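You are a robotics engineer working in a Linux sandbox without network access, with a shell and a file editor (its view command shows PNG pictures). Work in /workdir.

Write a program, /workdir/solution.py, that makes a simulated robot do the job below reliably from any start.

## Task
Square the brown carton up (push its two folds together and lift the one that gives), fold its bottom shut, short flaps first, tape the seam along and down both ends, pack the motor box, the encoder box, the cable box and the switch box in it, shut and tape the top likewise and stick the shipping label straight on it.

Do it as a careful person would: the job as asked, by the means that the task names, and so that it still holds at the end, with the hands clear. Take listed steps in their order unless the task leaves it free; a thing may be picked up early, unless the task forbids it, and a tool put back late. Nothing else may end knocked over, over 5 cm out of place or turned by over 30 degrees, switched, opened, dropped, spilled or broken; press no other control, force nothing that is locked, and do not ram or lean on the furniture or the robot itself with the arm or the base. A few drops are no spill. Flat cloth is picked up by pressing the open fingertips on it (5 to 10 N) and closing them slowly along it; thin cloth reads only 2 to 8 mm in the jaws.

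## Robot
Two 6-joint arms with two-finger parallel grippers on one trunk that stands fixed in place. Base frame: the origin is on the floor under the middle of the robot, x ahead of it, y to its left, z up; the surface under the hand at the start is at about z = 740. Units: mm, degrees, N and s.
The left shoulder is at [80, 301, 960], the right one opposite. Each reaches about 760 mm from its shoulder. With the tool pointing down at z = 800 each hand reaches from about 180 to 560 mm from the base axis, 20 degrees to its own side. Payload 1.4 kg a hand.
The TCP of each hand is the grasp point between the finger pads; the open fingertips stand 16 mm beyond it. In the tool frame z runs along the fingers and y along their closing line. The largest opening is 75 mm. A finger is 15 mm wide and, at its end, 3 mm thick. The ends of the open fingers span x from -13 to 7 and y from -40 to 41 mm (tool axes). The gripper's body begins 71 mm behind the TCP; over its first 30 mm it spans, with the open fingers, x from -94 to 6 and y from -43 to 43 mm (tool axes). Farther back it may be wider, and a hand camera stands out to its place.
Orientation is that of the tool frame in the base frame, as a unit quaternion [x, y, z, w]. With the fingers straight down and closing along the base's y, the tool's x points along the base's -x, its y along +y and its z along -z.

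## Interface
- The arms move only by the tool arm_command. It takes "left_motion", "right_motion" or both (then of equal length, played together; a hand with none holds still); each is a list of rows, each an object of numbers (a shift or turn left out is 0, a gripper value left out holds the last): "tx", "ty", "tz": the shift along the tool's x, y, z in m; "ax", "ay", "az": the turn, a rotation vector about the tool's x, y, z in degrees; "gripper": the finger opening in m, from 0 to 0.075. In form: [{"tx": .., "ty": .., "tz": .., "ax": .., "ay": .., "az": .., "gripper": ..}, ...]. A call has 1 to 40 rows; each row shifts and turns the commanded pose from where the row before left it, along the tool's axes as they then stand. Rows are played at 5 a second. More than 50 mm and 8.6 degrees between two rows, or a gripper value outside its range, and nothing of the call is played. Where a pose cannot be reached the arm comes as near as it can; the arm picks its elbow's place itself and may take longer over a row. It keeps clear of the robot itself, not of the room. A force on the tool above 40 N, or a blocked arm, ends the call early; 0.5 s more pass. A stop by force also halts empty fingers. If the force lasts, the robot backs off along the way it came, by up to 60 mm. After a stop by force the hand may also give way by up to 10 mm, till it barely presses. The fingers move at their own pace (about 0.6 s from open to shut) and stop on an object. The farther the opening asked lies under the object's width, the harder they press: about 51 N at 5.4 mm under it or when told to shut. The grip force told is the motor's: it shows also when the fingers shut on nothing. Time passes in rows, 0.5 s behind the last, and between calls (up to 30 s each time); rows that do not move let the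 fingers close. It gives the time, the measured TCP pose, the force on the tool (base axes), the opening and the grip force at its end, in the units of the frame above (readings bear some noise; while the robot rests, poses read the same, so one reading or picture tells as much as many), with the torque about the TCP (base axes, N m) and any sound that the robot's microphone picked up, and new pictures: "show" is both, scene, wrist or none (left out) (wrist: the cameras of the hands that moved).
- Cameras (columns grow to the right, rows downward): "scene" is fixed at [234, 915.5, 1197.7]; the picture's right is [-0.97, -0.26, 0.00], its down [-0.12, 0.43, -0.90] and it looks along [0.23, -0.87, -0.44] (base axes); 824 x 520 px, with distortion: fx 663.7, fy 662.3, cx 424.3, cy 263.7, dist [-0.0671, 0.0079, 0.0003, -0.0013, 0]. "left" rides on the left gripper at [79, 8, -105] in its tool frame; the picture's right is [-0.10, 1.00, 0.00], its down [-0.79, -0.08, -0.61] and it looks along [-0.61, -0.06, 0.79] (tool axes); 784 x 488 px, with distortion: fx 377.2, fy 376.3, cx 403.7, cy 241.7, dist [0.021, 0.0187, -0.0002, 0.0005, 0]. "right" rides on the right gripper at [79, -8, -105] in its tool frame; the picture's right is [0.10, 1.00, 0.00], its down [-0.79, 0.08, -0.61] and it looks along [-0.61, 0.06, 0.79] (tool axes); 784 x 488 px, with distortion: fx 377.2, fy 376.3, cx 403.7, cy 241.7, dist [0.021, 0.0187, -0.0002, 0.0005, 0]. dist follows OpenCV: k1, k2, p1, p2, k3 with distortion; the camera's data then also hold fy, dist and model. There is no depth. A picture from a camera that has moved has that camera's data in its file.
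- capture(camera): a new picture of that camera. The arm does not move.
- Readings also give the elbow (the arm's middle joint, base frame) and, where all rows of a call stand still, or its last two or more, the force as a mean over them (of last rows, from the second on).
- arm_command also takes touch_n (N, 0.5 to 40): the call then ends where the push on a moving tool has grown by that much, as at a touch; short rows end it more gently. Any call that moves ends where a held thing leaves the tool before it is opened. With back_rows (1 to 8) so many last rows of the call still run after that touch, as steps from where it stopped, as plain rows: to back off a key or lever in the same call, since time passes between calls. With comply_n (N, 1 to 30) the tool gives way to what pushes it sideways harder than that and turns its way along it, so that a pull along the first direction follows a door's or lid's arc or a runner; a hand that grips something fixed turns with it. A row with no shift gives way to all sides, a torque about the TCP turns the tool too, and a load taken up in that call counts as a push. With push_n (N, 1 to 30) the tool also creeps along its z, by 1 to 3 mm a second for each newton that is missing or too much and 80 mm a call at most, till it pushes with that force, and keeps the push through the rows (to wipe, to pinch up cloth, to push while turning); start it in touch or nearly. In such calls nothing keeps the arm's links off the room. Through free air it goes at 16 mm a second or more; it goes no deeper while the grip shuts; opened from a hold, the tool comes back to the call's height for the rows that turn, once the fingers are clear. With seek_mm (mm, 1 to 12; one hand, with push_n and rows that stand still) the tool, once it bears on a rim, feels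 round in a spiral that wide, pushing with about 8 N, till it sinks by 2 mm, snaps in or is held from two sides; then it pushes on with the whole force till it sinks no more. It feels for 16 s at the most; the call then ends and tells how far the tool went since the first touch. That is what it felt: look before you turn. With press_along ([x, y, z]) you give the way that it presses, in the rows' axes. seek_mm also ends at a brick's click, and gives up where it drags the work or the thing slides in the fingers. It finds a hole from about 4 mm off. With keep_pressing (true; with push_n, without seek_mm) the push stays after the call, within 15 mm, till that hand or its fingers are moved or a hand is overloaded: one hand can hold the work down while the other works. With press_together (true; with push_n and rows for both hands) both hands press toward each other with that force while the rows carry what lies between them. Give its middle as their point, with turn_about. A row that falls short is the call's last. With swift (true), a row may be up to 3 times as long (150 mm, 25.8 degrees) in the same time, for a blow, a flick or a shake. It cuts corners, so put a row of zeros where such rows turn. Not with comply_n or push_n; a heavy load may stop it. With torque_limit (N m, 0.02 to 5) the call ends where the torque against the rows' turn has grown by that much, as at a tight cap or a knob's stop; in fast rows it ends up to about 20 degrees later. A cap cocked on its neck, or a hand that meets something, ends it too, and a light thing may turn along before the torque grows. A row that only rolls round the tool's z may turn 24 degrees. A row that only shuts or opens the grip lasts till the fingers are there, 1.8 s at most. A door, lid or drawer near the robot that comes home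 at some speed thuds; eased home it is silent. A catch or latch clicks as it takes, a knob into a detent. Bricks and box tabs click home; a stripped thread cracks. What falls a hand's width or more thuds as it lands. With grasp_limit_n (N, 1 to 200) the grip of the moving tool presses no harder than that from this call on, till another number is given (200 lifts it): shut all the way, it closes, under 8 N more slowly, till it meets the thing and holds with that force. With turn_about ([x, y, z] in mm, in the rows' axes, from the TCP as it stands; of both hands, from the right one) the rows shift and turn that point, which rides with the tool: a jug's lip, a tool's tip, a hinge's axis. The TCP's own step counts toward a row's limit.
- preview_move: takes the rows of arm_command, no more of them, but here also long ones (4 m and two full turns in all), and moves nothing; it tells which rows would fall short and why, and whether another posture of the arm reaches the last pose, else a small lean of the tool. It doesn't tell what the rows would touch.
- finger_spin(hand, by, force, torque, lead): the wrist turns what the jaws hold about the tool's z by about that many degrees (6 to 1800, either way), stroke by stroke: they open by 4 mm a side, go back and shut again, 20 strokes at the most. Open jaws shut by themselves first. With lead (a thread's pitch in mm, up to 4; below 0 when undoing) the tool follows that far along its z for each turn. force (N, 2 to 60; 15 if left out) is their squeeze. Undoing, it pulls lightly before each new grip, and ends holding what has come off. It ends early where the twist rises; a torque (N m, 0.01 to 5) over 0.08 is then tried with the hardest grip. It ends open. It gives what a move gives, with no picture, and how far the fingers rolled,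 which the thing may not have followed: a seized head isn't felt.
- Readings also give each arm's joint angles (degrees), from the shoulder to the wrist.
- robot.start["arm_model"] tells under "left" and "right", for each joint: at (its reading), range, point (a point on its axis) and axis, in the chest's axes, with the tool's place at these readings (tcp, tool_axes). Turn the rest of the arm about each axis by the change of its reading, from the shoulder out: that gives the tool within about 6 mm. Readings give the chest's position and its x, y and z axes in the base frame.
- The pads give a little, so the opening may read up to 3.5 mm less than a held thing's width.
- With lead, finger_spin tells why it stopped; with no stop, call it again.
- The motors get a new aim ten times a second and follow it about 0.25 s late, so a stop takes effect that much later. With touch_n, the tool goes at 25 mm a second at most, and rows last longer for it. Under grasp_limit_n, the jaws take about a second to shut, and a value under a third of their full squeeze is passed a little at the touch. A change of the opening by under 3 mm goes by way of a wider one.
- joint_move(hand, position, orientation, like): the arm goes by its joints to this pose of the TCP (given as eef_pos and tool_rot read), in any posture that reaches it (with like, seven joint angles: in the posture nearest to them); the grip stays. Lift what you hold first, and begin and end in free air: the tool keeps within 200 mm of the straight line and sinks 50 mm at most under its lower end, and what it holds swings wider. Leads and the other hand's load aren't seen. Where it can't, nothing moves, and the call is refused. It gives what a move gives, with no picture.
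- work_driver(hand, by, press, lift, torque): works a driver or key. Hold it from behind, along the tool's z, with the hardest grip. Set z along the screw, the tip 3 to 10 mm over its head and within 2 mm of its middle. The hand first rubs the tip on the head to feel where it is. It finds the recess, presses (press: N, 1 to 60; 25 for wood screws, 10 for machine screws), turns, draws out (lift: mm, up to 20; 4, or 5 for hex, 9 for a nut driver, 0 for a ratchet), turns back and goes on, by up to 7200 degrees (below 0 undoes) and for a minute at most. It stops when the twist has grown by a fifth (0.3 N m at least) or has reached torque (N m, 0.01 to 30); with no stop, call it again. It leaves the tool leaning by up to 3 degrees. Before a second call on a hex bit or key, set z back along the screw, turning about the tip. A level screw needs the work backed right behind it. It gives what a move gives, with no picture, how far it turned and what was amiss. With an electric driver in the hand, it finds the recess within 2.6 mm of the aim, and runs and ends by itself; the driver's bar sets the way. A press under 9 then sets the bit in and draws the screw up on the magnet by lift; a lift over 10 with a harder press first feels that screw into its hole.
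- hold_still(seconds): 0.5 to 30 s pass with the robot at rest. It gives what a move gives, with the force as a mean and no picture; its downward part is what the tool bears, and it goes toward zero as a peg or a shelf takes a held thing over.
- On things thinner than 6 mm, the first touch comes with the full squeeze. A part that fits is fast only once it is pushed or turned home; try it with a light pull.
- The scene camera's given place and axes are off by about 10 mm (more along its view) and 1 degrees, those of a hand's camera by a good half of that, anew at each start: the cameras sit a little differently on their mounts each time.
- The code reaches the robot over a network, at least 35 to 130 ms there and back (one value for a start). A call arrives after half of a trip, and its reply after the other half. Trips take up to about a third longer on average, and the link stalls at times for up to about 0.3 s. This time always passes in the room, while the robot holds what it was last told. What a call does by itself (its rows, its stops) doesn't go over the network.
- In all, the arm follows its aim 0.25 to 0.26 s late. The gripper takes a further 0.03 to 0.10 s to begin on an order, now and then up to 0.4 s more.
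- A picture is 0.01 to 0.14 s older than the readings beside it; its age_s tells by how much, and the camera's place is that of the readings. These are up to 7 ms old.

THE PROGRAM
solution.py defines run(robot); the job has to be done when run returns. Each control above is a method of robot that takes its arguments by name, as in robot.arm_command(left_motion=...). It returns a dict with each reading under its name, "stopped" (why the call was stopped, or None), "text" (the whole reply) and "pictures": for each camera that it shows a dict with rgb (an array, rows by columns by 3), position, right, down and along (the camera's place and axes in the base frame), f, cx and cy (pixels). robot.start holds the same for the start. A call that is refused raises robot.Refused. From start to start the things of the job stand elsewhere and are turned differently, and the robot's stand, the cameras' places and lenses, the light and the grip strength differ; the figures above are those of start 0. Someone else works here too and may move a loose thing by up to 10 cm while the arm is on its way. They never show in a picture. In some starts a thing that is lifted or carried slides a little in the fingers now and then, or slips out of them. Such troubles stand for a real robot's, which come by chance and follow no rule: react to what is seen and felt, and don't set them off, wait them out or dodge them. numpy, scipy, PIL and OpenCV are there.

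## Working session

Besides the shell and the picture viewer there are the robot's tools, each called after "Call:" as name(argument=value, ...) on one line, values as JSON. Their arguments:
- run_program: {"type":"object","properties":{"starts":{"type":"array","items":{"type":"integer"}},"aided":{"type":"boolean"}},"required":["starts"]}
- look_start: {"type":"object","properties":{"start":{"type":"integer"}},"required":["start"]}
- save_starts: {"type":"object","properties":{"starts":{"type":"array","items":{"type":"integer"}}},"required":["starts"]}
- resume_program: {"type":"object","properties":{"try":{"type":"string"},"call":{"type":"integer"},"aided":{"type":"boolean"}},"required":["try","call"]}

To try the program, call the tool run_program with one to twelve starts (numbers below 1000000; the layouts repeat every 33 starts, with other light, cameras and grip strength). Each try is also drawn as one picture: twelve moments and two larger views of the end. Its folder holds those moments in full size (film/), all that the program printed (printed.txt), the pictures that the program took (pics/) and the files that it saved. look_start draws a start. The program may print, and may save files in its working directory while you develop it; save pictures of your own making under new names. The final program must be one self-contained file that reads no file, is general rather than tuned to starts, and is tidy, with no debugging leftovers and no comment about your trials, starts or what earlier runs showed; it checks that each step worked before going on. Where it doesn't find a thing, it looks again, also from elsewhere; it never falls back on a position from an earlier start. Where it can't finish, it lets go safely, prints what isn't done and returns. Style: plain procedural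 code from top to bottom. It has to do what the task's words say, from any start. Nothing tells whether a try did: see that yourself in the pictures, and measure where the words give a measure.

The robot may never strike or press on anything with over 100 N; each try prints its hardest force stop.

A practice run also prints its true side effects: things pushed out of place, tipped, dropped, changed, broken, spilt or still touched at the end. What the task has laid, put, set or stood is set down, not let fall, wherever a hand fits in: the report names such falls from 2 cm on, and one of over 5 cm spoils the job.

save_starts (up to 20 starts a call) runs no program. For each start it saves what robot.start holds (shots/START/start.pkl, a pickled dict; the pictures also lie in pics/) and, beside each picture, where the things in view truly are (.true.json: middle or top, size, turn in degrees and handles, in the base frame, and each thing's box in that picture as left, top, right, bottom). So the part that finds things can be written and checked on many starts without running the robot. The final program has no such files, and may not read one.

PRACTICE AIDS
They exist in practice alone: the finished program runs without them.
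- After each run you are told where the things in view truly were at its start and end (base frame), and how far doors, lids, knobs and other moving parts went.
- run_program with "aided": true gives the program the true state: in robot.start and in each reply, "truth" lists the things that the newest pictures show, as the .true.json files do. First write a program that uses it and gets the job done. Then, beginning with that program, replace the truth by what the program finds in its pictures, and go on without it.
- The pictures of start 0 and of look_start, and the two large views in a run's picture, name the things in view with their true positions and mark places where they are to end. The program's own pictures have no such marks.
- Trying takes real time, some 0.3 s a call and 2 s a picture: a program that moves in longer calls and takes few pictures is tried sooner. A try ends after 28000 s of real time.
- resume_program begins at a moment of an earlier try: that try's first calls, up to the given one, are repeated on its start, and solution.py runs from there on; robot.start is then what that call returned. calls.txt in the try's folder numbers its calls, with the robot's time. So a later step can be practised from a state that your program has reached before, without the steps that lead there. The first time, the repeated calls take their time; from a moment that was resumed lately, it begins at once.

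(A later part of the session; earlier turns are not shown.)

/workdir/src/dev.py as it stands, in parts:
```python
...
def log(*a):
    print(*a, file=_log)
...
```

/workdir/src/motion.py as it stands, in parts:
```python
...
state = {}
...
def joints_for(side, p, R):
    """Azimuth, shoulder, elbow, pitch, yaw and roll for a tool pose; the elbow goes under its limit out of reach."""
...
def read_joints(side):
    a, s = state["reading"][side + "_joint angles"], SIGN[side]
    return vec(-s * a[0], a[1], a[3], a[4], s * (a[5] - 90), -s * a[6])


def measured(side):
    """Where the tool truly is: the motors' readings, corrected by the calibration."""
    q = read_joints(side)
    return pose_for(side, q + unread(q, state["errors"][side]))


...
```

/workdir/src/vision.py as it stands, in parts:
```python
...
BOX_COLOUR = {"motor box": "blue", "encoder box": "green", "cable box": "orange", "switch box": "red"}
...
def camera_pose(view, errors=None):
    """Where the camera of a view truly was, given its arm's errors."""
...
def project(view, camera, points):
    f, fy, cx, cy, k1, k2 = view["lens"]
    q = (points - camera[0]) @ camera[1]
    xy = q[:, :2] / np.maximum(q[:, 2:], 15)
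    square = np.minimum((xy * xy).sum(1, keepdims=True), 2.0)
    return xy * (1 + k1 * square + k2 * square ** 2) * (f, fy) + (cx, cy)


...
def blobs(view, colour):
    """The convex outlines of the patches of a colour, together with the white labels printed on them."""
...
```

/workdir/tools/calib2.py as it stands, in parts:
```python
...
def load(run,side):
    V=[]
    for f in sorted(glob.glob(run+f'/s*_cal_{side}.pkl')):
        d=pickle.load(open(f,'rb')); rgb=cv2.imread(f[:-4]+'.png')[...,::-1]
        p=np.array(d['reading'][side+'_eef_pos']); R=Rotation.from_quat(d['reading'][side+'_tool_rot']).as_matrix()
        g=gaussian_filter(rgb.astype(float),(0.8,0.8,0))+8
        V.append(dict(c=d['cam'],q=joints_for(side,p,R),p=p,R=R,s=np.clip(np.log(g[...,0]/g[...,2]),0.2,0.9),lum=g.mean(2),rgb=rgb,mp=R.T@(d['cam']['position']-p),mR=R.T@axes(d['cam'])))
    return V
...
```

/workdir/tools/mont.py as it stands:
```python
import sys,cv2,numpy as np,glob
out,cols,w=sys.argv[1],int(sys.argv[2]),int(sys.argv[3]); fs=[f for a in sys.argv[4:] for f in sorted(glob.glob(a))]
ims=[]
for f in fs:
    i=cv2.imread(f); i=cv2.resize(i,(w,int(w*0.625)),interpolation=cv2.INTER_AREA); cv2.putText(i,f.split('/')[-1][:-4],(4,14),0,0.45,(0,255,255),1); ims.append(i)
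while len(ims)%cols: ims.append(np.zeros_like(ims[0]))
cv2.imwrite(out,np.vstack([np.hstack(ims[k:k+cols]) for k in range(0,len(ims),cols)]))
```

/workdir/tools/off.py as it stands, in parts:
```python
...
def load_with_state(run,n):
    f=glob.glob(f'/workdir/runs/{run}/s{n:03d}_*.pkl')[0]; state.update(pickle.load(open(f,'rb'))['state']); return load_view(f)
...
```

Call:
resume_program(try="094_start6", call=37, aided=true)

```text
start 6: the program ran to its end; ended at 140 s after 55 calls; force stops 0; side effects: none; picture: runs/097_start6/film.png
truly, at the start (base frame, mm): brown carton middle [500.0, 53.0, 742.0], turned -94.0 degrees; motor box middle [495.0, 327.0, 760.0], turned -90.0 degrees; brown carton inside top [455.0, 57.0, 828.0], turned -94.0 degrees; encoder box middle [765.0, 400.0, 757.0], turned 33.0 degrees; cable box middle [651.0, 413.0, 754.0], turned -29.0 degrees; switch box middle [602.0, 273.0, 755.0], turned 14.0 degrees; shipping label middle [795.0, -330.0, 815.0], turned -52.0 degrees; brown carton back bottom flap middle [393.0, -109.0, 752.0], turned to 0.0 degrees (shut 90.0, open 0.0); brown carton right bottom flap middle [395.0, -144.0, 745.0], turned to -0.0 degrees (shut 90.0, open 0.0); brown carton front bottom flap middle [406.0, 61.0, 742.0], turned to 0.0 degrees (shut 90.0, open 0.0); brown carton left bottom flap middle [413.0, 95.0, 749.0], turned to 0.0 degrees (shut 90.0, open 0.0); brown carton back wall middle [487.0, -116.0, 752.0], turned to 178.0 degrees (shut 90.0, open 0.0); brown carton right wall middle [484.0, -151.0, 745.0], turned to 2.0 degrees (shut 90.0, open 0.0); tennis ball middle [494.0, 485.0, 777.0], turned -101.0 degrees; brown carton left wall middle [502.0, 89.0, 749.0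], turned to 2.0 degrees (shut 90.0, open 0.0); white dish middle [494.0, 485.0, 751.0], turned -101.0 degrees
truly, at the end (base frame, mm): brown carton middle [500.0, 53.0, 742.0], turned -94.0 degrees; motor box middle [495.0, 327.0, 760.0], turned -90.0 degrees; brown carton inside top [455.0, 57.0, 828.0], turned -94.0 degrees; encoder box middle [765.0, 400.0, 757.0], turned 33.0 degrees; cable box middle [651.0, 413.0, 754.0], turned -29.0 degrees; switch box middle [594.0, 283.0, 755.0], turned 15.0 degrees; shipping label middle [795.0, -330.0, 815.0], turned -52.0 degrees; brown carton left top flap middle [592.0, 82.0, 749.0], turned to 0.0 degrees (shut 90.0, open 0.0); brown carton left wall middle [502.0, 89.0, 749.0], turned to 2.0 degrees (shut 90.0, open 0.0); tennis ball middle [494.0, 485.0, 777.0], turned -101.0 degrees; white dish middle [494.0, 485.0, 751.0], turned -101.0 degrees; brown carton front top flap middle [593.0, 46.0, 742.0], turned to 0.0 degrees (shut 90.0, open 0.0); brown carton left bottom flap middle [413.0, 95.0, 749.0], turned to 0.0 degrees (shut 90.0, open 0.0); leaflet middle [789.0, 91.0, 873.0], turned -90.0 degrees; brown carton front bottom flap middle [406.0, 61.0, 742.0], turned to 0.0 degrees (shut 90.0, open 0.0); brown carton right bottom flap middle [395.0, -144.0, 745.0], turned to -0.0 degrees (shut 90.0, open 0.0)
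truly, parts that move: brown carton back bottom flap turns from 90 (shut) to 0 (open) degrees: 0 at the start, 0 to 0 on the way, 0 at the end; brown carton right bottom flap turns from 90 (shut) to 0 (open) degrees: -0 at the start, -0 to -0 on the way, -0 at the end; brown carton front bottom flap turns from 90 (shut) to 0 (open) degrees: 0 at the start, 0 to 0 on the way, 0 at the end; brown carton left bottom flap turns from 90 (shut) to 0 (open) degrees: 0 at the start, 0 to 0 on the way, 0 at the end; brown carton back wall turns from 90 (shut) to 0 (open) degrees: 178 at the start, 178 to 178 on the way, 178 at the end; brown carton right wall turns from 90 (shut) to 0 (open) degrees: 2 at the start, 2 to 2 on the way, 2 at the end; brown carton left wall turns from 90 (shut) to 0 (open) degrees: 2 at the start, 2 to 2 on the way, 2 at the end; brown carton right top flap turns from 90 (shut) to 0 (open) degrees: -0 at the start, -0 to -0 on the way, -0 at the end
```

```bash
cd /workdir && grep "RESULT\|FAILED\|gaps" runs/097_start6/log.txt | cut -c1-200; python3 - <<'E'
import cv2
a=cv2.imread('/workdir/start0/pics/000_left.png'); cv2.imwrite('/tmp/a.png',cv2.resize(a[150:488],None,fx=1.6,fy=1.6))
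E
```

```text
RESULT switch box 42 90 gap 27 box moved 4 tip 9 25 turn 1.0
RESULT switch box 35 -90 gap 27 box moved 6 tip 11 26 turn -1.0
RESULT switch box 42 112 gap 25 box moved 3 tip 9 26 turn 0.0
RESULT switch box 48 112 gap 15 box moved 0 tip 21 26 turn 0.0
RESULT switch box 42 -60 gap 28 box moved 6 tip 9 25 turn 1.0
RESULT switch box 42 -30 gap 23 box moved 7 tip 8 26 turn -1.0
RESULT switch box 48 90 gap 18 box moved 0 tip 21 25 turn 0.0
RESULT switch box 44 0 gap 5 box moved 10 tip 12 26 turn 1.0
RESULT switch box 55 112 gap 3 box moved 0 tip 18 26 turn 0.0
```

```bash
cd /workdir && python3 - <<'E'
import pickle,numpy as np
np.set_printoptions(precision=2,suppress=True)
for n in ('s068_findbox_left','s070_findbox_left'):
    d=pickle.load(open(f'runs/094_start6/{n}.pkl','rb')); print({k:v for k,v in d['cam'].items()}); r=d['reading']; print(r['time'],r['left_eef_pos'],r['left_tool_rot'],r['left_joint angles'])
    print([(t['name'],t.get('centre'),t['box']) for t in d['truth'] if 'box' in t['name']])
E
cat tools/off.py | head -40; python3 tools/mont.py /tmp/a.png 2 640 'runs/094_start6/s06[89]_findbox_left.png' 'runs/094_start6/s07[01]_findbox_left.png'
```

```text
{'position': array([ 458.8,  378.4, 1009.3]), 'right': array([-0.1 ,  0.99,  0.02]), 'down': array([0.57, 0.04, 0.82]), 'along': array([ 0.82,  0.09, -0.57]), 'f': 377.2, 'cx': 403.7, 'cy': 241.7, 'fy': 376.3, 'dist': array([ 0.02,  0.02, -0.  ,  0.  ,  0.  ]), 'model': 'radial', 'age_s': 0.045}
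442.0 [566.1, 391.5, 933.8] [-0.095, 0.984, 0.009, 0.149] [-10.5, 59.0, 0.0, 26.2, 77.6, 89.6, 0.6]
"""offline access to saved views"""
import sys,pickle,numpy as np,os,glob,json,time
os.chdir('/tmp')
G=globals(); exec(open('/workdir/solution.py').read(),G)
def load_view(f):
    d=pickle.load(open(f,'rb')); side=f[:-4].split('_')[-1]; shot=dict(d['cam'],rgb=cv2.imread(f[:-4]+'.png')[...,::-1].copy())
    state['reading']=d['reading']; G['picture']=lambda c:shot
    if side not in state['mount']:
        p,R=pose_for(side,read_joints(side)); p=p-state['errors'][side][SEAT]; state['mount'][side]=R.T@(shot['position']-p),R.T@camera_axes(shot)
    v=snapshot(side); v['rgb']=shot['rgb']; v['file']=f; v['truth']={t['name']:t for t in d['truth'] or []}; return v
def reset():
    state.update(aim={},sent={},room={},mount={},load=dict.fromkeys(SIDES),errors={s:np.zeros(16) for s in SIDES},carried={s:[] for s in SIDES},greys={s:[] for s in SIDES})
reset()
def load_run(run,pat='cal'):
    return [load_view(f) for f in sorted(glob.glob(f'/workdir/runs/{run}/s*_{pat}_*.pkl')) if 'scene' not in f]
def all_truth(V):
    T={}
    for v in V: T.update(v['truth'])
    return T
def draw(v,items,cam=None,gain=1.3):
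    im=np.clip(v['rgb'][...,::-1]*gain,0,255).astype('uint8'); cam=cam or camera_pose(v)
    fr=cv2.resize(v['free'].astype('uint8'),v['shape'][::-1],interpolation=cv2.INTER_NEAREST); im[fr==0]//=2; im[fr==0,0]+=60
    for shape,colour,place in items:
        P,px,n,ok=find_edges(v,cam,shape,place,colour,5)
        for p,o,q in zip(project(v,cam,placed(P,place)),ok,px):
            cv2.circle(im,tuple((p*8).astype(int)),12,(0,255,0) if o and np.linalg.norm(p-q)<2 else (0,255,255) if o else (255,0,255),-1,shift=3)
    return im
def montage(ims,cols,w,f='/tmp/a.png'):
    ims=[cv2.resize(i,(w,int(w*i.shape[0]/i.shape[1])),interpolation=cv2.INTER_AREA) for i in ims]; ims+=[ims[0]*0]*(-len(ims)%cols)
    cv2.imwrite(f,np.vstack([np.hstack(ims[k:k+cols]) for k in range(0,len(ims),cols)]))
def crop(v,shape,colour,place,size=200,gain=1.3):
    cam=camera_pose(v); px=project(v,cam,placed(np.concatenate(shape),place)); c=(px.min(0)+px.max(0))/2; h=max((px.max(0)-px.min(0)).max()*.65,20); k=size/(2*h)
    im=np.clip(v['rgb'][...,::-1]*gain,0,255).astype('uint8'); fr=cv2.resize(v['free'].astype('uint8'),v['shape'][::-1],interpolation=cv2.INTER_NEAREST); im[fr==0]//=2; im[fr==0,0]+=60
    M=np.array([[k,0,-k*(c[0]-h)],[0,k,-k*(c[1]-h)]]); im=cv2.warpAffine(im,M,(size,size),flags=cv2.INTER_LINEAR); m=cv2.warpAffine(layer(v,colour)[0],M,(size,size))/255
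    cv2.drawContours(im,cv2.findContours((m>.5).astype('uint8'),cv2.RETR_LIST,cv2.CHAIN_APPROX_NONE)[0],-1,(255,255,0),1)
    P,q,n,ok=find_edges(v,cam,shape,place,colour,5)
    for p,o,e in zip(project(v,cam,placed(P,place)) if len(P) else [],ok,q):
        cv2.circle(im,tuple((M@np.r_[p,1]*8).astype(int)),12,(0,255,0) if o and np.linalg.norm(p-e)<3 else (0,255,255) if o else (255,0,255),-1,shift=3)
    cv2.putText(im,os.path.basename(v['file'])[1:3]+v['side'][0],(2,12),0,.4,(255,255,255),1)
    return imTraceback (most recent call last):
  File "<stdin>", line 5, in <module>
KeyError: 'box'
```

View /tmp/a.png

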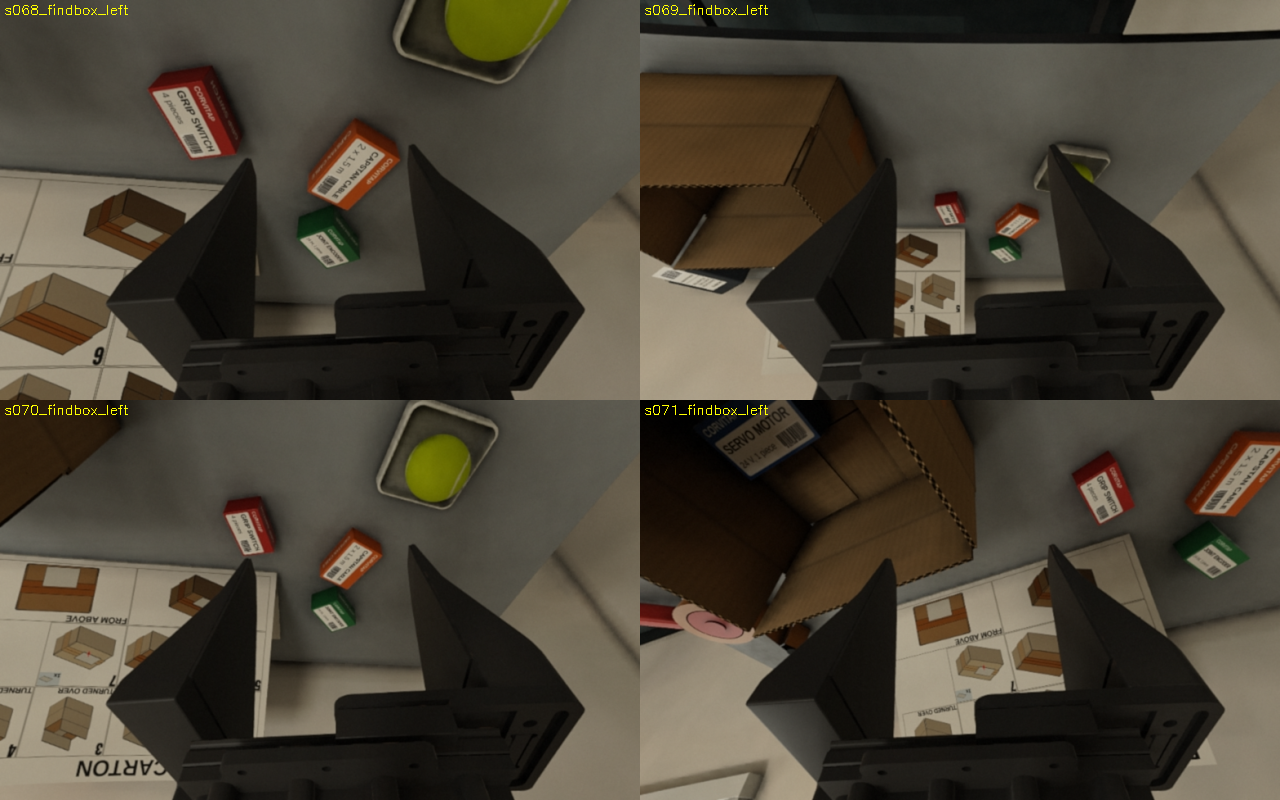

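```bash
cd /workdir && cat > /tmp/t9.py <<'E'
exec(open('/workdir/tools/off.py').read())
import inspect
v=load_with_state('094_start6',68)
v=v[0] if isinstance(v,(list,tuple)) else v
print(v['joints']['left'], read_joints('left'), camera_pose(v), state['errors']['left'])
print(measured('left')[0], state['aim']['left'][0], joints_for('left',*state['aim']['left']), state['sent']['left'][0])
E
grep -n "def load_with_state" -A6 tools/off.py; python3 /tmp/t9.py
```

```text
41:def load_with_state(run,n):
42-    f=glob.glob(f'/workdir/runs/{run}/s{n:03d}_*.pkl')[0]; state.update(pickle.load(open(f,'rb'))['state']); return load_view(f)
43-dev_fit=lambda *a:None
[10.4 58.2 27.5 76.7 -0.4 -0.6] [10.5 59.  26.2 77.6 -0.4 -0.6] (array([ 466.9,  381.6, 1020.2]), array([[-0.1,  0.6,  0.8],
       [ 1. ,  0. ,  0.1],
       [ 0. ,  0.8, -0.6]])) [ -0.1  -0.6   1.4   2.8  -0.2   0.7  21.2   3.2  -1.   -0.6  -0.4   1.8 -10.9   0.3  -0.5   0.2]
[571.2 391.2 926.2] [561.  388.1 919.1] [10.1 58.9 29.3 81.9  0.1 -0.7] [556.  389.  925.6]
```

```bash
cd /workdir && cat > /tmp/t9.py <<'E'
exec(open('/workdir/tools/off.py').read())
T={'cable box':(651,413,754),'switch box':(602,273,755),'encoder box':(765,400,757)}
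for n in (68,69,70,71,72):
    v=load_with_state('094_start6',n); cam=camera_pose(v); print(n, v['joints']['left'], read_joints('left'))
    for k,p in T.items():
        print('  ',k,project(v,cam,np.array([p],float))[0],[((h.min(0)+h.max(0))/2) for h in blobs(v,BOX_COLOUR[k]) if cv2.contourArea(h)>300])
E
python3 /tmp/t9.py; sed -n 335,353p runs/094_start6/log.txt | cut -c1-220; grep -n "^2[12][0-9]" runs/094_start6/calls.txt | head -14 | cut -c1-200
```

```text
68 [10.4 58.2 27.5 76.7 -0.4 -0.6] [10.5 59.  26.2 77.6 -0.4 -0.6]
   cable box [421.6 129.4] [array([128.5, 259. ]), array([433. , 200.5])]
   switch box [228.   56.4] [array([238.5, 137.5])]
   encoder box [397.2 222.7] [array([401.5, 288. ])]
69 [  3.3 -33.3 119.8  80.6   0.1  -3.4] [  3.3 -33.3 119.9  81.    0.2  -3.4]
   cable box [464.8 311.9] [array([461.5, 269.5]), array([ 38.5, 250.5]), array([268.5, 162. ])]
   switch box [382.1 296.3] [array([379., 253.])]
   encoder box [451.3 345.2] [array([447. , 303.5])]
70 [10.2 23.4 68.9 73.3 -0.2 -1. ] [10.2 23.3 69.  73.2 -0.2 -1. ]
   cable box [427.  195.4] [array([430., 193.])]
   switch box [305.4 155.1] [array([305. , 152.5])]
   encoder box [408.1 255.9] [array([407.5, 254.5])]
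71 [-20.3  29.6  59.2  76.8  -0.2  -2.6] [-20.3  29.5  59.3  76.8  -0.2  -2.5]
   cable box [733.8  90.9] [array([192. , 287.5]), array([ 85.5, 172.5]), array([725.,  89.])]
   switch box [568.7 107.8] [array([ 83.5, 268.5]), array([ 23.5, 264. ]), array([567.5, 107. ])]
   encoder box [702.1 183.5] [array([701.5, 182. ])]
72 [ 7.2 52.7 48.4 48.3 -0.1 -1.2] [ 7.2 52.8 48.1 48.5 -0.1 -1.2]
   cable box [468.2  36.2] [array([ 85., 135.]), array([482. ,  57.5])]
   switch box [175.4 -74.4] [array([222. ,  16.5])]
   encoder box [428.  161.7] [array([428.5, 155. ])]
snap s065_comeover_left call 207
   NOTE hover 0.33
#208 t=419.1 pick_box L[409.1 349.9 770.2] e[-1.4 -0.3  4.2] F[-1.8 -0.6  2.4] w75.0 
#209 t=420.1 pick_box L[408.9 352.2 769.8] e[-1.6  2.   3.8] F[-2.  -1.9  0.9] w54.6 
#210 t=421.2 pick_box L[402.1 349.5 811.5] e[-8.3 -0.7 -4.5] F[ 0.6 -0.1 -2.9] w54.6 
#211 t=425.9 lower_into_carton L[421.7 -22.5 984.7] e[-5.2  4.8 -0.3] F[ 4.8 -3.4  0.8] w54.6 
#212 t=428.6 lower_into_carton L[389.9 -34.6 801.4] e[-3.4  4.1  1.4] F[ 0.2  0.6 -1.4] w54.6 
#213 t=429.8 lower_into_carton L[390.5 -36.5 780.4] e[-2.8  2.2 10.4] F[-0.6  1.2  1.5] w54.6 
#214 t=430.8 let_go_of_box L[390.5 -36.4 778.3] e[-2.8  2.3  8.3] F[0.7 0.1 0.7] w65.6 
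#215 t=433.3 lower_into_carton L[423.4 -25.8 986. ] e[-3.5  1.5  1. ] F[-0.2 -0.3 -1.5] w65.6 
STEP 10 packing the encoder box | call 215 t=433.3 rt=750 cpu=42
#216 t=435.6 look_from L[ 311.1  227.9 1060.6] e[-1.8 -0.2  1.8] F[ 1.2 -1.8  2.2] w74.6 R[ 310.1 -194.5 1057.1] e[-1.9 -2.   0.5] F[ 0.2 -0.3 -0.9] w74.6 
snap s066_findcarton_left call 217
snap s067_findcarton_right call 218
   FIT card [414.8  18.6 -88.3] sd [0.4 0.7 0.3] share 0.80 views 2
   CARTON open at the top [414.8  18.6] -88.3 err u 0.6 v 2.6 yaw 0.7
   TRUE c[499.0, 24.0, 792.0] yaw-89.0 tilt90 babo=90 bato=-0 frbo=90 frto=0 lebo=90 leto=0 lewa=88 ribo=90 rito=1
#219 t=438.5 pack R[ 291.2 -332.2 1041.5] e[ 1.2 -2.2  1.5] F[-0.6  0.8 -0.2] w74.6 
#220 t=442.0 look_from L[571.2 391.2 926.2] e[10.2  3.1  7.1] F[-6.8 -1.2 -3. ] w74.6 
210:210 421.2 s arm_command
211:211 425.9 s arm_command
212:212 428.6 s arm_command
213:213 429.8 s arm_command
214:214 430.8 s arm_command
215:215 433.3 s arm_command
216:216 435.6 s arm_command
217:217 435.6 s capture
218:218 435.9 s capture
219:219 438.5 s arm_command
220:220 442.0 s arm_command
221:221 442.0 s capture
222:222 445.0 s arm_command
223:223 445.0 s capture
```

```bash
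cd /workdir && python3 - <<'E'
import re,glob,numpy as np
n=0;tot=0
for f in sorted(glob.glob('runs/09[0-4]*/log.txt')+glob.glob('runs/08[5-9]*/log.txt')):
    L=open(f).read().split('\n')
    for i,l in enumerate(L):
        if ' look_from ' in l:
            for m in re.finditer(r'([LR])\[([^\]]*)\] e\[([^\]]*)\]',l):
                e=np.array(m.group(3).split(),float); tot+=1
                if np.linalg.norm(e)>8:
                    n+=1
                    if n<28: print(f[5:17],l.split()[0],m.group(1),m.group(2),e,'|',[x.strip()[:75] for x in L[i+1:i+6] if 'BOX' in x or 'CARTON' in x or 'GUN' in x][:1])
print(n,tot)
E
python3 - <<'E'
import pickle,glob
print([round(pickle.load(open(f,'rb'))['cam']['age_s'],3) for f in sorted(glob.glob('/workdir/runs/094_start6/s0[67]*.pkl'))])
E
```

```text
085_start0/l #22 L 224.7 280.  926.9 [35.4 31.2 -1.4] | []
085_start0/l #22 R  224.6 -279.9  927.7 [ 35.4 -31.1  -0.6] | []
085_start0/l #49 L 224.5 279.6 928.6 [35.3 30.8  0.2] | []
085_start0/l #49 R  224.6 -279.4  926.9 [ 35.3 -30.7  -1.4] | []
085_start0/l #76 L 226.2 280.4 928.4 [37.  31.6  0.1] | []
085_start0/l #76 R  225.9 -280.1  927.9 [ 36.6 -31.4  -0.5] | []
085_start4/l #22 L 224.9 281.  928.  [35.7 32.3 -0.3] | []
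085_start4/l #22 R  224.6 -280.1  927.4 [ 35.3 -31.4  -0.9] | []
085_start4/l #49 L 225.6 278.1 926.1 [36.4 29.3 -2.2] | []
085_start4/l #49 R  226.5 -279.3  926.8 [ 37.2 -30.6  -1.5] | []
085_start4/l #76 L 225.6 280.  929.8 [36.3 31.2  1.4] | []
085_start4/l #76 R  226.2 -279.2  928.3 [ 36.9 -30.4  -0. ] | []
086_start0/l #71 L  348.9  230.3 1022.  [1.6 2.7 7.6] | ['CARTON flat [436.6  63.5] -116.2 err u -0.7 v -2.8 yaw -0.2']
086_start4/l #94 L  336.4  186.  1030.8 [-1.5  4.3 15.9] | ['CARTON flat [405.6  25.7] -88.3']
086_start4/l #94 R  334.9 -130.7 1025.1 [-1.9 13.  10.6] | ['CARTON flat [405.6  25.7] -88.3']
094_start13/ #75 L 557.6  79.1 876.5 [ 0.7  6.3 -8.1] | ['BOX switch box [690.2  22.5] 166 true ([693.0, 21.0, 755.0], 166.0, 0)']
094_start13/ #105 L 556.1  75.  873.9 [ -1.6   3.3 -10.6] | ['BOX switch box [692.3  21. ] -15 true ([693.0, 21.0, 755.0], 166.0, 0)']
094_start13/ #153 L 555.   75.9 874.5 [ -2.    3.  -10.1] | ['BOX switch box [689.7  23.1] -14 true ([693.0, 21.0, 755.0], 166.0, 0)']
094_start13/ #183 L 554.2  75.9 873.  [ -3.3   3.5 -11.6] | ['BOX switch box [690.1  22.6] 166 true ([693.0, 21.0, 755.0], 166.0, 0)']
094_start13/ #237 L 553.8  75.  874.3 [ -2.4   2.5 -10.3] | ['BOX switch box [690.   23.7] -14 true ([693.0, 21.0, 755.0], 166.0, 0)']
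094_start13/ #245 L 570.5 182.7 895.3 [ 0.8  2.2 -7.7] | ['BOX switch box [690.   21.8] -15 true ([693.0, 21.0, 755.0], 166.0, 0)']
094_start13/ #289 L 555.7  75.2 873.4 [ -2.4   2.8 -11.2] | ['BOX switch box [689.4  22.9] 166 true ([693.0, 21.0, 755.0], 166.0, 0)']
094_start6/l #220 L 571.2 391.2 926.2 [10.2  3.1  7.1] | []
094_start6/l #222 L  188.6  307.1 1004.5 [-7.6 -0.2  4.5] | []
24 750
[0.052, 0.046, 0.054, 0.036, 0.03, 0.046, 0.044, 0.048, 0.045, 0.023, 0.026, 0.046, 0.031, 0.033, 0.055, 0.023, 0.055, 0.024, 0.025, 0.025]
```

```bash
cd /workdir && for r in 094_start6 094_start13; do grep -B4 "NOTE hover" runs/$r/log.txt | grep "BOX\|hover" | awk '/BOX/{b=$2} /hover/{printf "%s:%s ",b,$3}'; echo; done; sed -n '562,1075p' runs/094_start13/log.txt | grep -v "snap\|FIT\|look_from" | grep "NOTE\|STEP\|CARTON\|LABEL\|label\|heard\|PLAN\|LOW\|TROUBLE" | cut -c1-210
```

```text
motor:0.96 motor:0.36 motor:0.33 encoder:0.79 encoder:0.79 encoder:0.81 encoder:0.8 encoder:0.81 encoder:0.8 encoder:0.8 encoder:0.83 encoder:0.78 encoder:0.78 encoder:0.81 encoder:0.8 
motor:0.95 switch:0.85 switch:0.86 switch:0.87 switch:0.82 switch:0.83 switch:0.86 switch:0.85 switch:0.87 switch:0.86 switch:0.88 switch:0.85 switch:0.86 switch:0.85 switch:0.87 switch:0.86 switch:0.88 switch:0.88 switch:0.87 switch:0.84 switch:0.87 switch:0.84 switch:0.86 switch:0.86 switch:0.83 switch:0.94 motor:0.95 encoder:0.89 encoder:0.93 cable:0.92 switch:0.9 
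STEP 2 squaring the carton | call 343 t=451.5 rt=742 cpu=56
   CARTON flat [478.2 -81.7] -90.1 
   CARTON flat [441.8 -42.3] -88.5 
   NOTE still there [ 2.8 -1.6  1.6] 0.88 0.99
   NOTE apart 415.21 416.0
   NOTE cracked 21 386.03
   NOTE apart 287.45 292
   CARTON a tube [438.1  24.8] -85.9 err u 1.3 v -2.2 yaw 1.1
STEP 3 turning its bottom up | call 375 t=520.3 rt=840 cpu=60
   NOTE apart 250.0 248
   NOTE apart 249.59 248
   CARTON open at the bottom [428.6  25.1] -90.2 err u -5.6 v 0.6 yaw 0.8
STEP 4 folding the short bottom flaps | call 385 t=549.5 rt=878 cpu=62
   LOW MARGIN left -3.6 [ 429.   215.9 1041. ] [ -7.   23.7  61.9  90.5 -29.8  82.3]
   LOW MARGIN right -0.1 [ 428.2 -165.7 1041. ] [ 14.   25.   60.2  86.8  29.  -73.7]
   CARTON half shut at the bottom [426.6  23.4] -89.7 err u 1.6 v -0.3 yaw 0.3
   NOTE flaps open 0.0
STEP 5 shutting and taping the bottom | call 394 t=566.5 rt=902 cpu=63
   NOTE apart 253.74 252
   NOTE slid 252.62
   CARTON half shut at the bottom [402.4  -7.4] -35.8 err u -3.0 v 2.0 yaw -0.8
   NOTE held flaps -2.02 0.64
   CARTON shut at the bottom [405.5  -4.7] -34.2 err u -2.3 v -1.2 yaw -1.2
   NOTE still there [ 2.2 -2.9 -0. ] 0.84 0.88
   NOTE gun width 21.8
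#424 t=640.9 roll R[ 545.3  -91.3 1080.9] e[ 50.4 -33.2  13. ] F[ 5.7 -5.2 -6. ] w21.9 heard: rip ; stops so far: 1, the hardest at 40 N
#425 t=642.3 roll R[ 545.3  -90.6 1110. ] e[ 49.9 -32.6  11.2] F[ 4.7 -4.9 -6.2] w22.0 heard: rip ; stops so far: 1, the hardest at 40 N
#427 t=646.9 roll R[ 526.7  -74.2 1131.5] e[ 6.4  4.9 65.1] F[-0.9 -0.3  5.2] w21.8 heard: rip ; stops so far: 1, the hardest at 40 N
#428 t=649.9 roll R[ 427.7   -1.9 1134.1] e[21.8  8.5 75.3] F[2.5 0.1 4.7] w21.8 heard: rip, rip ; stops so far: 1, the hardest at 40 N
#431 t=657.3 roll R[ 266.2  105.1 1110.4] e[15.   1.6 60.4] F[0.6 0.5 4.9] w21.8 heard: rip, rip ; stops so far: 1, the hardest at 40 N
#433 t=661.2 lay_tape L[383.3  59.1 935.7] e[ 35.  -36.4  79.4] F[ 2.8 -0.2 21.6] w0.0 heard: rip ; stops so far: 1, the hardest at 40 N
#434 t=662.8 roll R[ 229.5  128.4 1101.3] e[13.1 -3.4 50.1] F[ 1.6 -3.4  2.4] w21.8 heard: rip ; stops so far: 1, the hardest at 40 N
#436 t=667.5 roll R[ 194.1  144.7 1057.9] e[-26.4  24.7   8. ] F[-6.7  0.5 -4.4] w21.8 heard: rip ; stops so far: 1, the hardest at 40 N
#438 t=669.2 roll R[ 202.5  140.2 1023.8] e[-27.3  28.2  14.7] F[-7.4  5.8 -3.4] w21.8 heard: rip ; stops so far: 1, the hardest at 40 N
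   CARTON shut at the bottom [405.2  -5. ] -33.8 err u -2.5 v 0.5 yaw -0.8
   NOTE flaps half shut 0.04
STEP 6 sliding the carton back | call 448 t=698.5 rt=1140 cpu=69
   NOTE apart 251.55 252
   NOTE slid 254.11
   CARTON shut at the bottom [434.3  24.6] -89.1 err u -2.7 v 1.4 yaw 0.9
STEP 7 turning it on its side | call 455 t=719.7 rt=1173 cpu=71
   NOTE apart 251.0 248
   NOTE apart 249.78 248
   CARTON lying on its side [421.8  15.5] -90.4 err u 2.4 v -1.2 yaw -0.4
STEP 8 turning it upright | call 465 t=748.5 rt=1212 cpu=73
   NOTE apart 250.72 248
   NOTE apart 249.04 248
   CARTON open at the top [430.8  20.4] -88.5 err u 1.0 v 1.6 yaw 0.5
STEP 9 packing the motor box | call 475 t=778.3 rt=1254 cpu=74
   NOTE hover 0.95
STEP 10 packing the encoder box | call 490 t=803.9 rt=1288 cpu=76
   CARTON open at the top [423.8  19.9] -88.7 err u 0.5 v 1.7 yaw 0.3
   NOTE hover 0.89
   NOTE hover 0.93
STEP 11 packing the cable box | call 517 t=851.5 rt=1362 cpu=79
   CARTON open at the top [431.7  20.2] -88.5 err u 0.2 v 1.5 yaw 0.5
   NOTE hover 0.92
STEP 12 packing the switch box | call 533 t=878.2 rt=1403 cpu=81
   CARTON open at the top [429.4  20.4] -88.2 err u 1.0 v 1.3 yaw 0.8
   NOTE hover 0.9
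STEP 13 folding the short top flaps | call 549 t=909.5 rt=1451 cpu=83
   CARTON open at the top [433.8  21.2] -87.9 err u 0.2 v 1.6 yaw 1.1
   CARTON half shut at the top [431.9  23.2] -88.2 err u -1.9 v -0.2 yaw 0.8
   NOTE flaps open 0.26
STEP 14 shutting and taping the top | call 559 t=929.2 rt=1482 cpu=85
   NOTE apart 252.25 252
   NOTE slid 251.0
   CARTON half shut at the top [434.7 -13.5] -34.9 err u 1.7 v -0.6 yaw 0.1
   NOTE held flaps -3.14 -1.35
   CARTON shut at the top [434.6 -12.7] -34.2 err u 1.0 v -0.1 yaw 0.8
   NOTE still there [ 3.  -3.2  0.1] 0.85 0.86
   NOTE gun width 21.8
#591 t=1012.4 roll R[575.6 -99.5 967.8] e[ 50.1 -30.   27.5] F[ 4.5 -5.2 -4.3] w22.0 heard: rip ; stops so far: 1, the hardest at 40 N
#593 t=1015.1 roll R[ 571.5  -94.9 1028.2] e[ 51.6 -32.   18. ] F[ 2.7 -6.  -6. ] w22.0 heard: rip ; stops so far: 1, the hardest at 40 N
#595 t=1020.1 roll R[ 554.4  -79.8 1047.5] e[12.4  7.9 63.2] F[-1.8 -1.2  3.4] w21.8 heard: rip ; stops so far: 1, the hardest at 40 N
#596 t=1022.9 roll R[ 454.6   -8.6 1048.9] e[25.8 12.3 70.9] F[ 0.4 -1.3  3. ] w21.8 heard: rip, rip ; stops so far: 1, the hardest at 40 N
#599 t=1030.5 roll R[ 292.5   98.2 1026.6] e[15.7  9.9 61.4] F[-0.4 -2.1  2.5] w21.8 heard: rip, rip, rip ; stops so far: 1, the hardest at 40 N
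#602 t=1036.0 roll R[ 259.5  119.8 1017. ] e[14.3  4.4 50.7] F[ 0.9 -1.5  4. ] w21.8 heard: rip ; stops so far: 1, the hardest at 40 N
#604 t=1040.6 roll R[221.6 139.  978.7] e[-25.   27.4  11.9] F[-6.1  4.8 -3.5] w21.8 heard: rip ; stops so far: 1, the hardest at 40 N
   CARTON shut at the top [434.3 -12.8] -34.7 err u 0.8 v -0.3 yaw 0.3
   NOTE flaps half shut 0.15
STEP 15 putting the tape gun back | call 616 t=1072.1 rt=1755 cpu=90
   NOTE still there [ 2.4 -2.5 -0.3] 0.97 0.88
   NOTE gun width 21.8
STEP 16 sliding the carton back | call 629 t=1091.3 rt=1781 cpu=91
   NOTE apart 250.47 252
   NOTE slid 251.96
   CARTON shut at the top [439.4  24.4] -93.2 err u -1.1 v 0.3 yaw -0.2
STEP 17 taking the label | call 635 t=1112.9 rt=1812 cpu=93
#638 t=1115.8 take_label L[ 292.   331.7 1043.3] e[2.  1.7 3.3] F[ 1.5 -0.5  2.3] w75.0 stops so far: 1, the hardest at 40 N
#641 t=1122.9 take_label R[ 570.2 -434.2  876.1] e[ 0.5  0.5 -5.7] F[ 4.4 -2.5 -1.2] w34.3 stops so far: 1, the hardest at 40 N
#642 t=1124.3 take_label R[ 583.7 -435.   823.2] e[-1.1 -0.3 -0.6] F[-3.1  1.2  1.3] w34.3 stops so far: 1, the hardest at 40 N
#643 t=1125.9 take_label R[ 619.2 -432.9  822.2] e[-0.6  1.8  0.4] F[-2.4  1.   0.9] w34.3 stops so far: 1, the hardest at 40 N
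#644 t=1127.1 take_label R[ 627.8 -437.5  838.7] e[ 8.  -2.8 16.9] F[ 0.8 -0.1  3.2] w0.1 stops so far: 1, the hardest at 40 N
   NOTE label in hand (0, 54) -2.62 0.65
#645 t=1130.4 take_label R[ 572.6 -433.   917.6] e[ 2.8  1.6 -4.2] F[ 1.4  0.2 -1.3] w0.1 stops so far: 1, the hardest at 40 N
STEP 18 laying it on the carton | call 645 t=1130.4 rt=1833 cpu=94
#647 t=1134.5 lay_label L[400.7 113.7 942.8] e[1.5 3.4 3.8] F[0.9 0.2 0. ] w0.0 R[398.7 -19.9 955.9] e[ 4.1 -1.  -2.2] F[1.9 0.4 1. ] w0.1 stops so far: 1, the hardest at 40 N
#648 t=1135.7 lay_label R[396.8 -18.9 929.5] e[ 2.1 -0.   1.5] F[1.3 0.1 1.4] w0.1 stops so far: 1, the hardest at 40 N
   NOTE label hover -4.77 0.52
#649 t=1137.8 lay_label R[393.3 -36.1 870. ] e[1.9 2.4 2.5] F[ 0.  -1.2  1.2] w0.1 stops so far: 1, the hardest at 40 N
   NOTE label laid -2.21 0.73
#650 t=1143.2 lay_label L[394.6  50.  858.6] e[ 6.2 -6.7 27.8] F[1.1 2.1 8.5] w0.0 stops so far: 1, the hardest at 40 N
#651 t=1144.6 lay_label R[393.1 -35.7 870.1] e[1.7 2.8 2.5] F[ 1.   1.  -0.6] w10.1 stops so far: 1, the hardest at 40 N
#652 t=1148.0 lay_label R[ 386.1 -128.2  938.3] e[-0.1  2.  -3.8] F[-4.2  1.  -0.6] w10.1 stops so far: 1, the hardest at 40 N
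   TRUE label {'centre': [399.0, 23.0, 848.0], 'yaw': -3.0, 'tilt': 1, 'foot_top_z': [845.0, 851.0]}
#654 t=1149.2 lay_label L[396.9  43.9 887.1] e[ 1.6  3.5 -1.9] F[-2.8  0.4 -1.9] w0.0 stops so far: 1, the hardest at 40 N
STEP 19 pressing it down | call 654 t=1149.2 rt=1869 cpu=95
#655 t=1150.2 press_label L[377.7  87.1 889.9] e[3.1 2.5 0.9] F[ 2.7 -1.7 -0.2] w0.0 stops so far: 1, the hardest at 40 N
#656 t=1159.0 press_label L[397.2  57.7 878.2] e[-17.8  73.5 -50.8] F[-3.   0.4 -0.4] w0.0 stops so far: 1, the hardest at 40 N
#657 t=1167.6 press_label L[409.   33.6 878.6] e[ -6.1  49.4 -50.4] F[-4.1  1.2 -1.6] w0.0 stops so far: 1, the hardest at 40 N
#658 t=1176.2 press_label L[417.3   9.4 871.3] e[  2.2  25.2 -57.7] F[ 5.3 -2.8 -1.4] w0.0 stops so far: 1, the hardest at 40 N
#659 t=1183.5 press_label L[415.2 -12.7 924.9] e[ 0.1  3.1 -4.1] F[-0.7  1.1 -1.9] w0.0 stops so far: 1, the hardest at 40 N
   CARTON shut at the top [439.9  25.6] -93.0 err u -3.4 v 0.7 yaw 0.0
   LABEL [396.7  24.6 -93.1] carton (array([439.9,  25.6, 740. ]), np.float64(-92.95871257691084))
   TRUE label {'centre': [399.0, 23.0, 845.0], 'yaw': -3.0, 'tilt': 0, 'foot_top_z': [845.0, 845.0]}
STEP 20 clearing the hands | call 660 t=1187.2 rt=1929 cpu=96
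```

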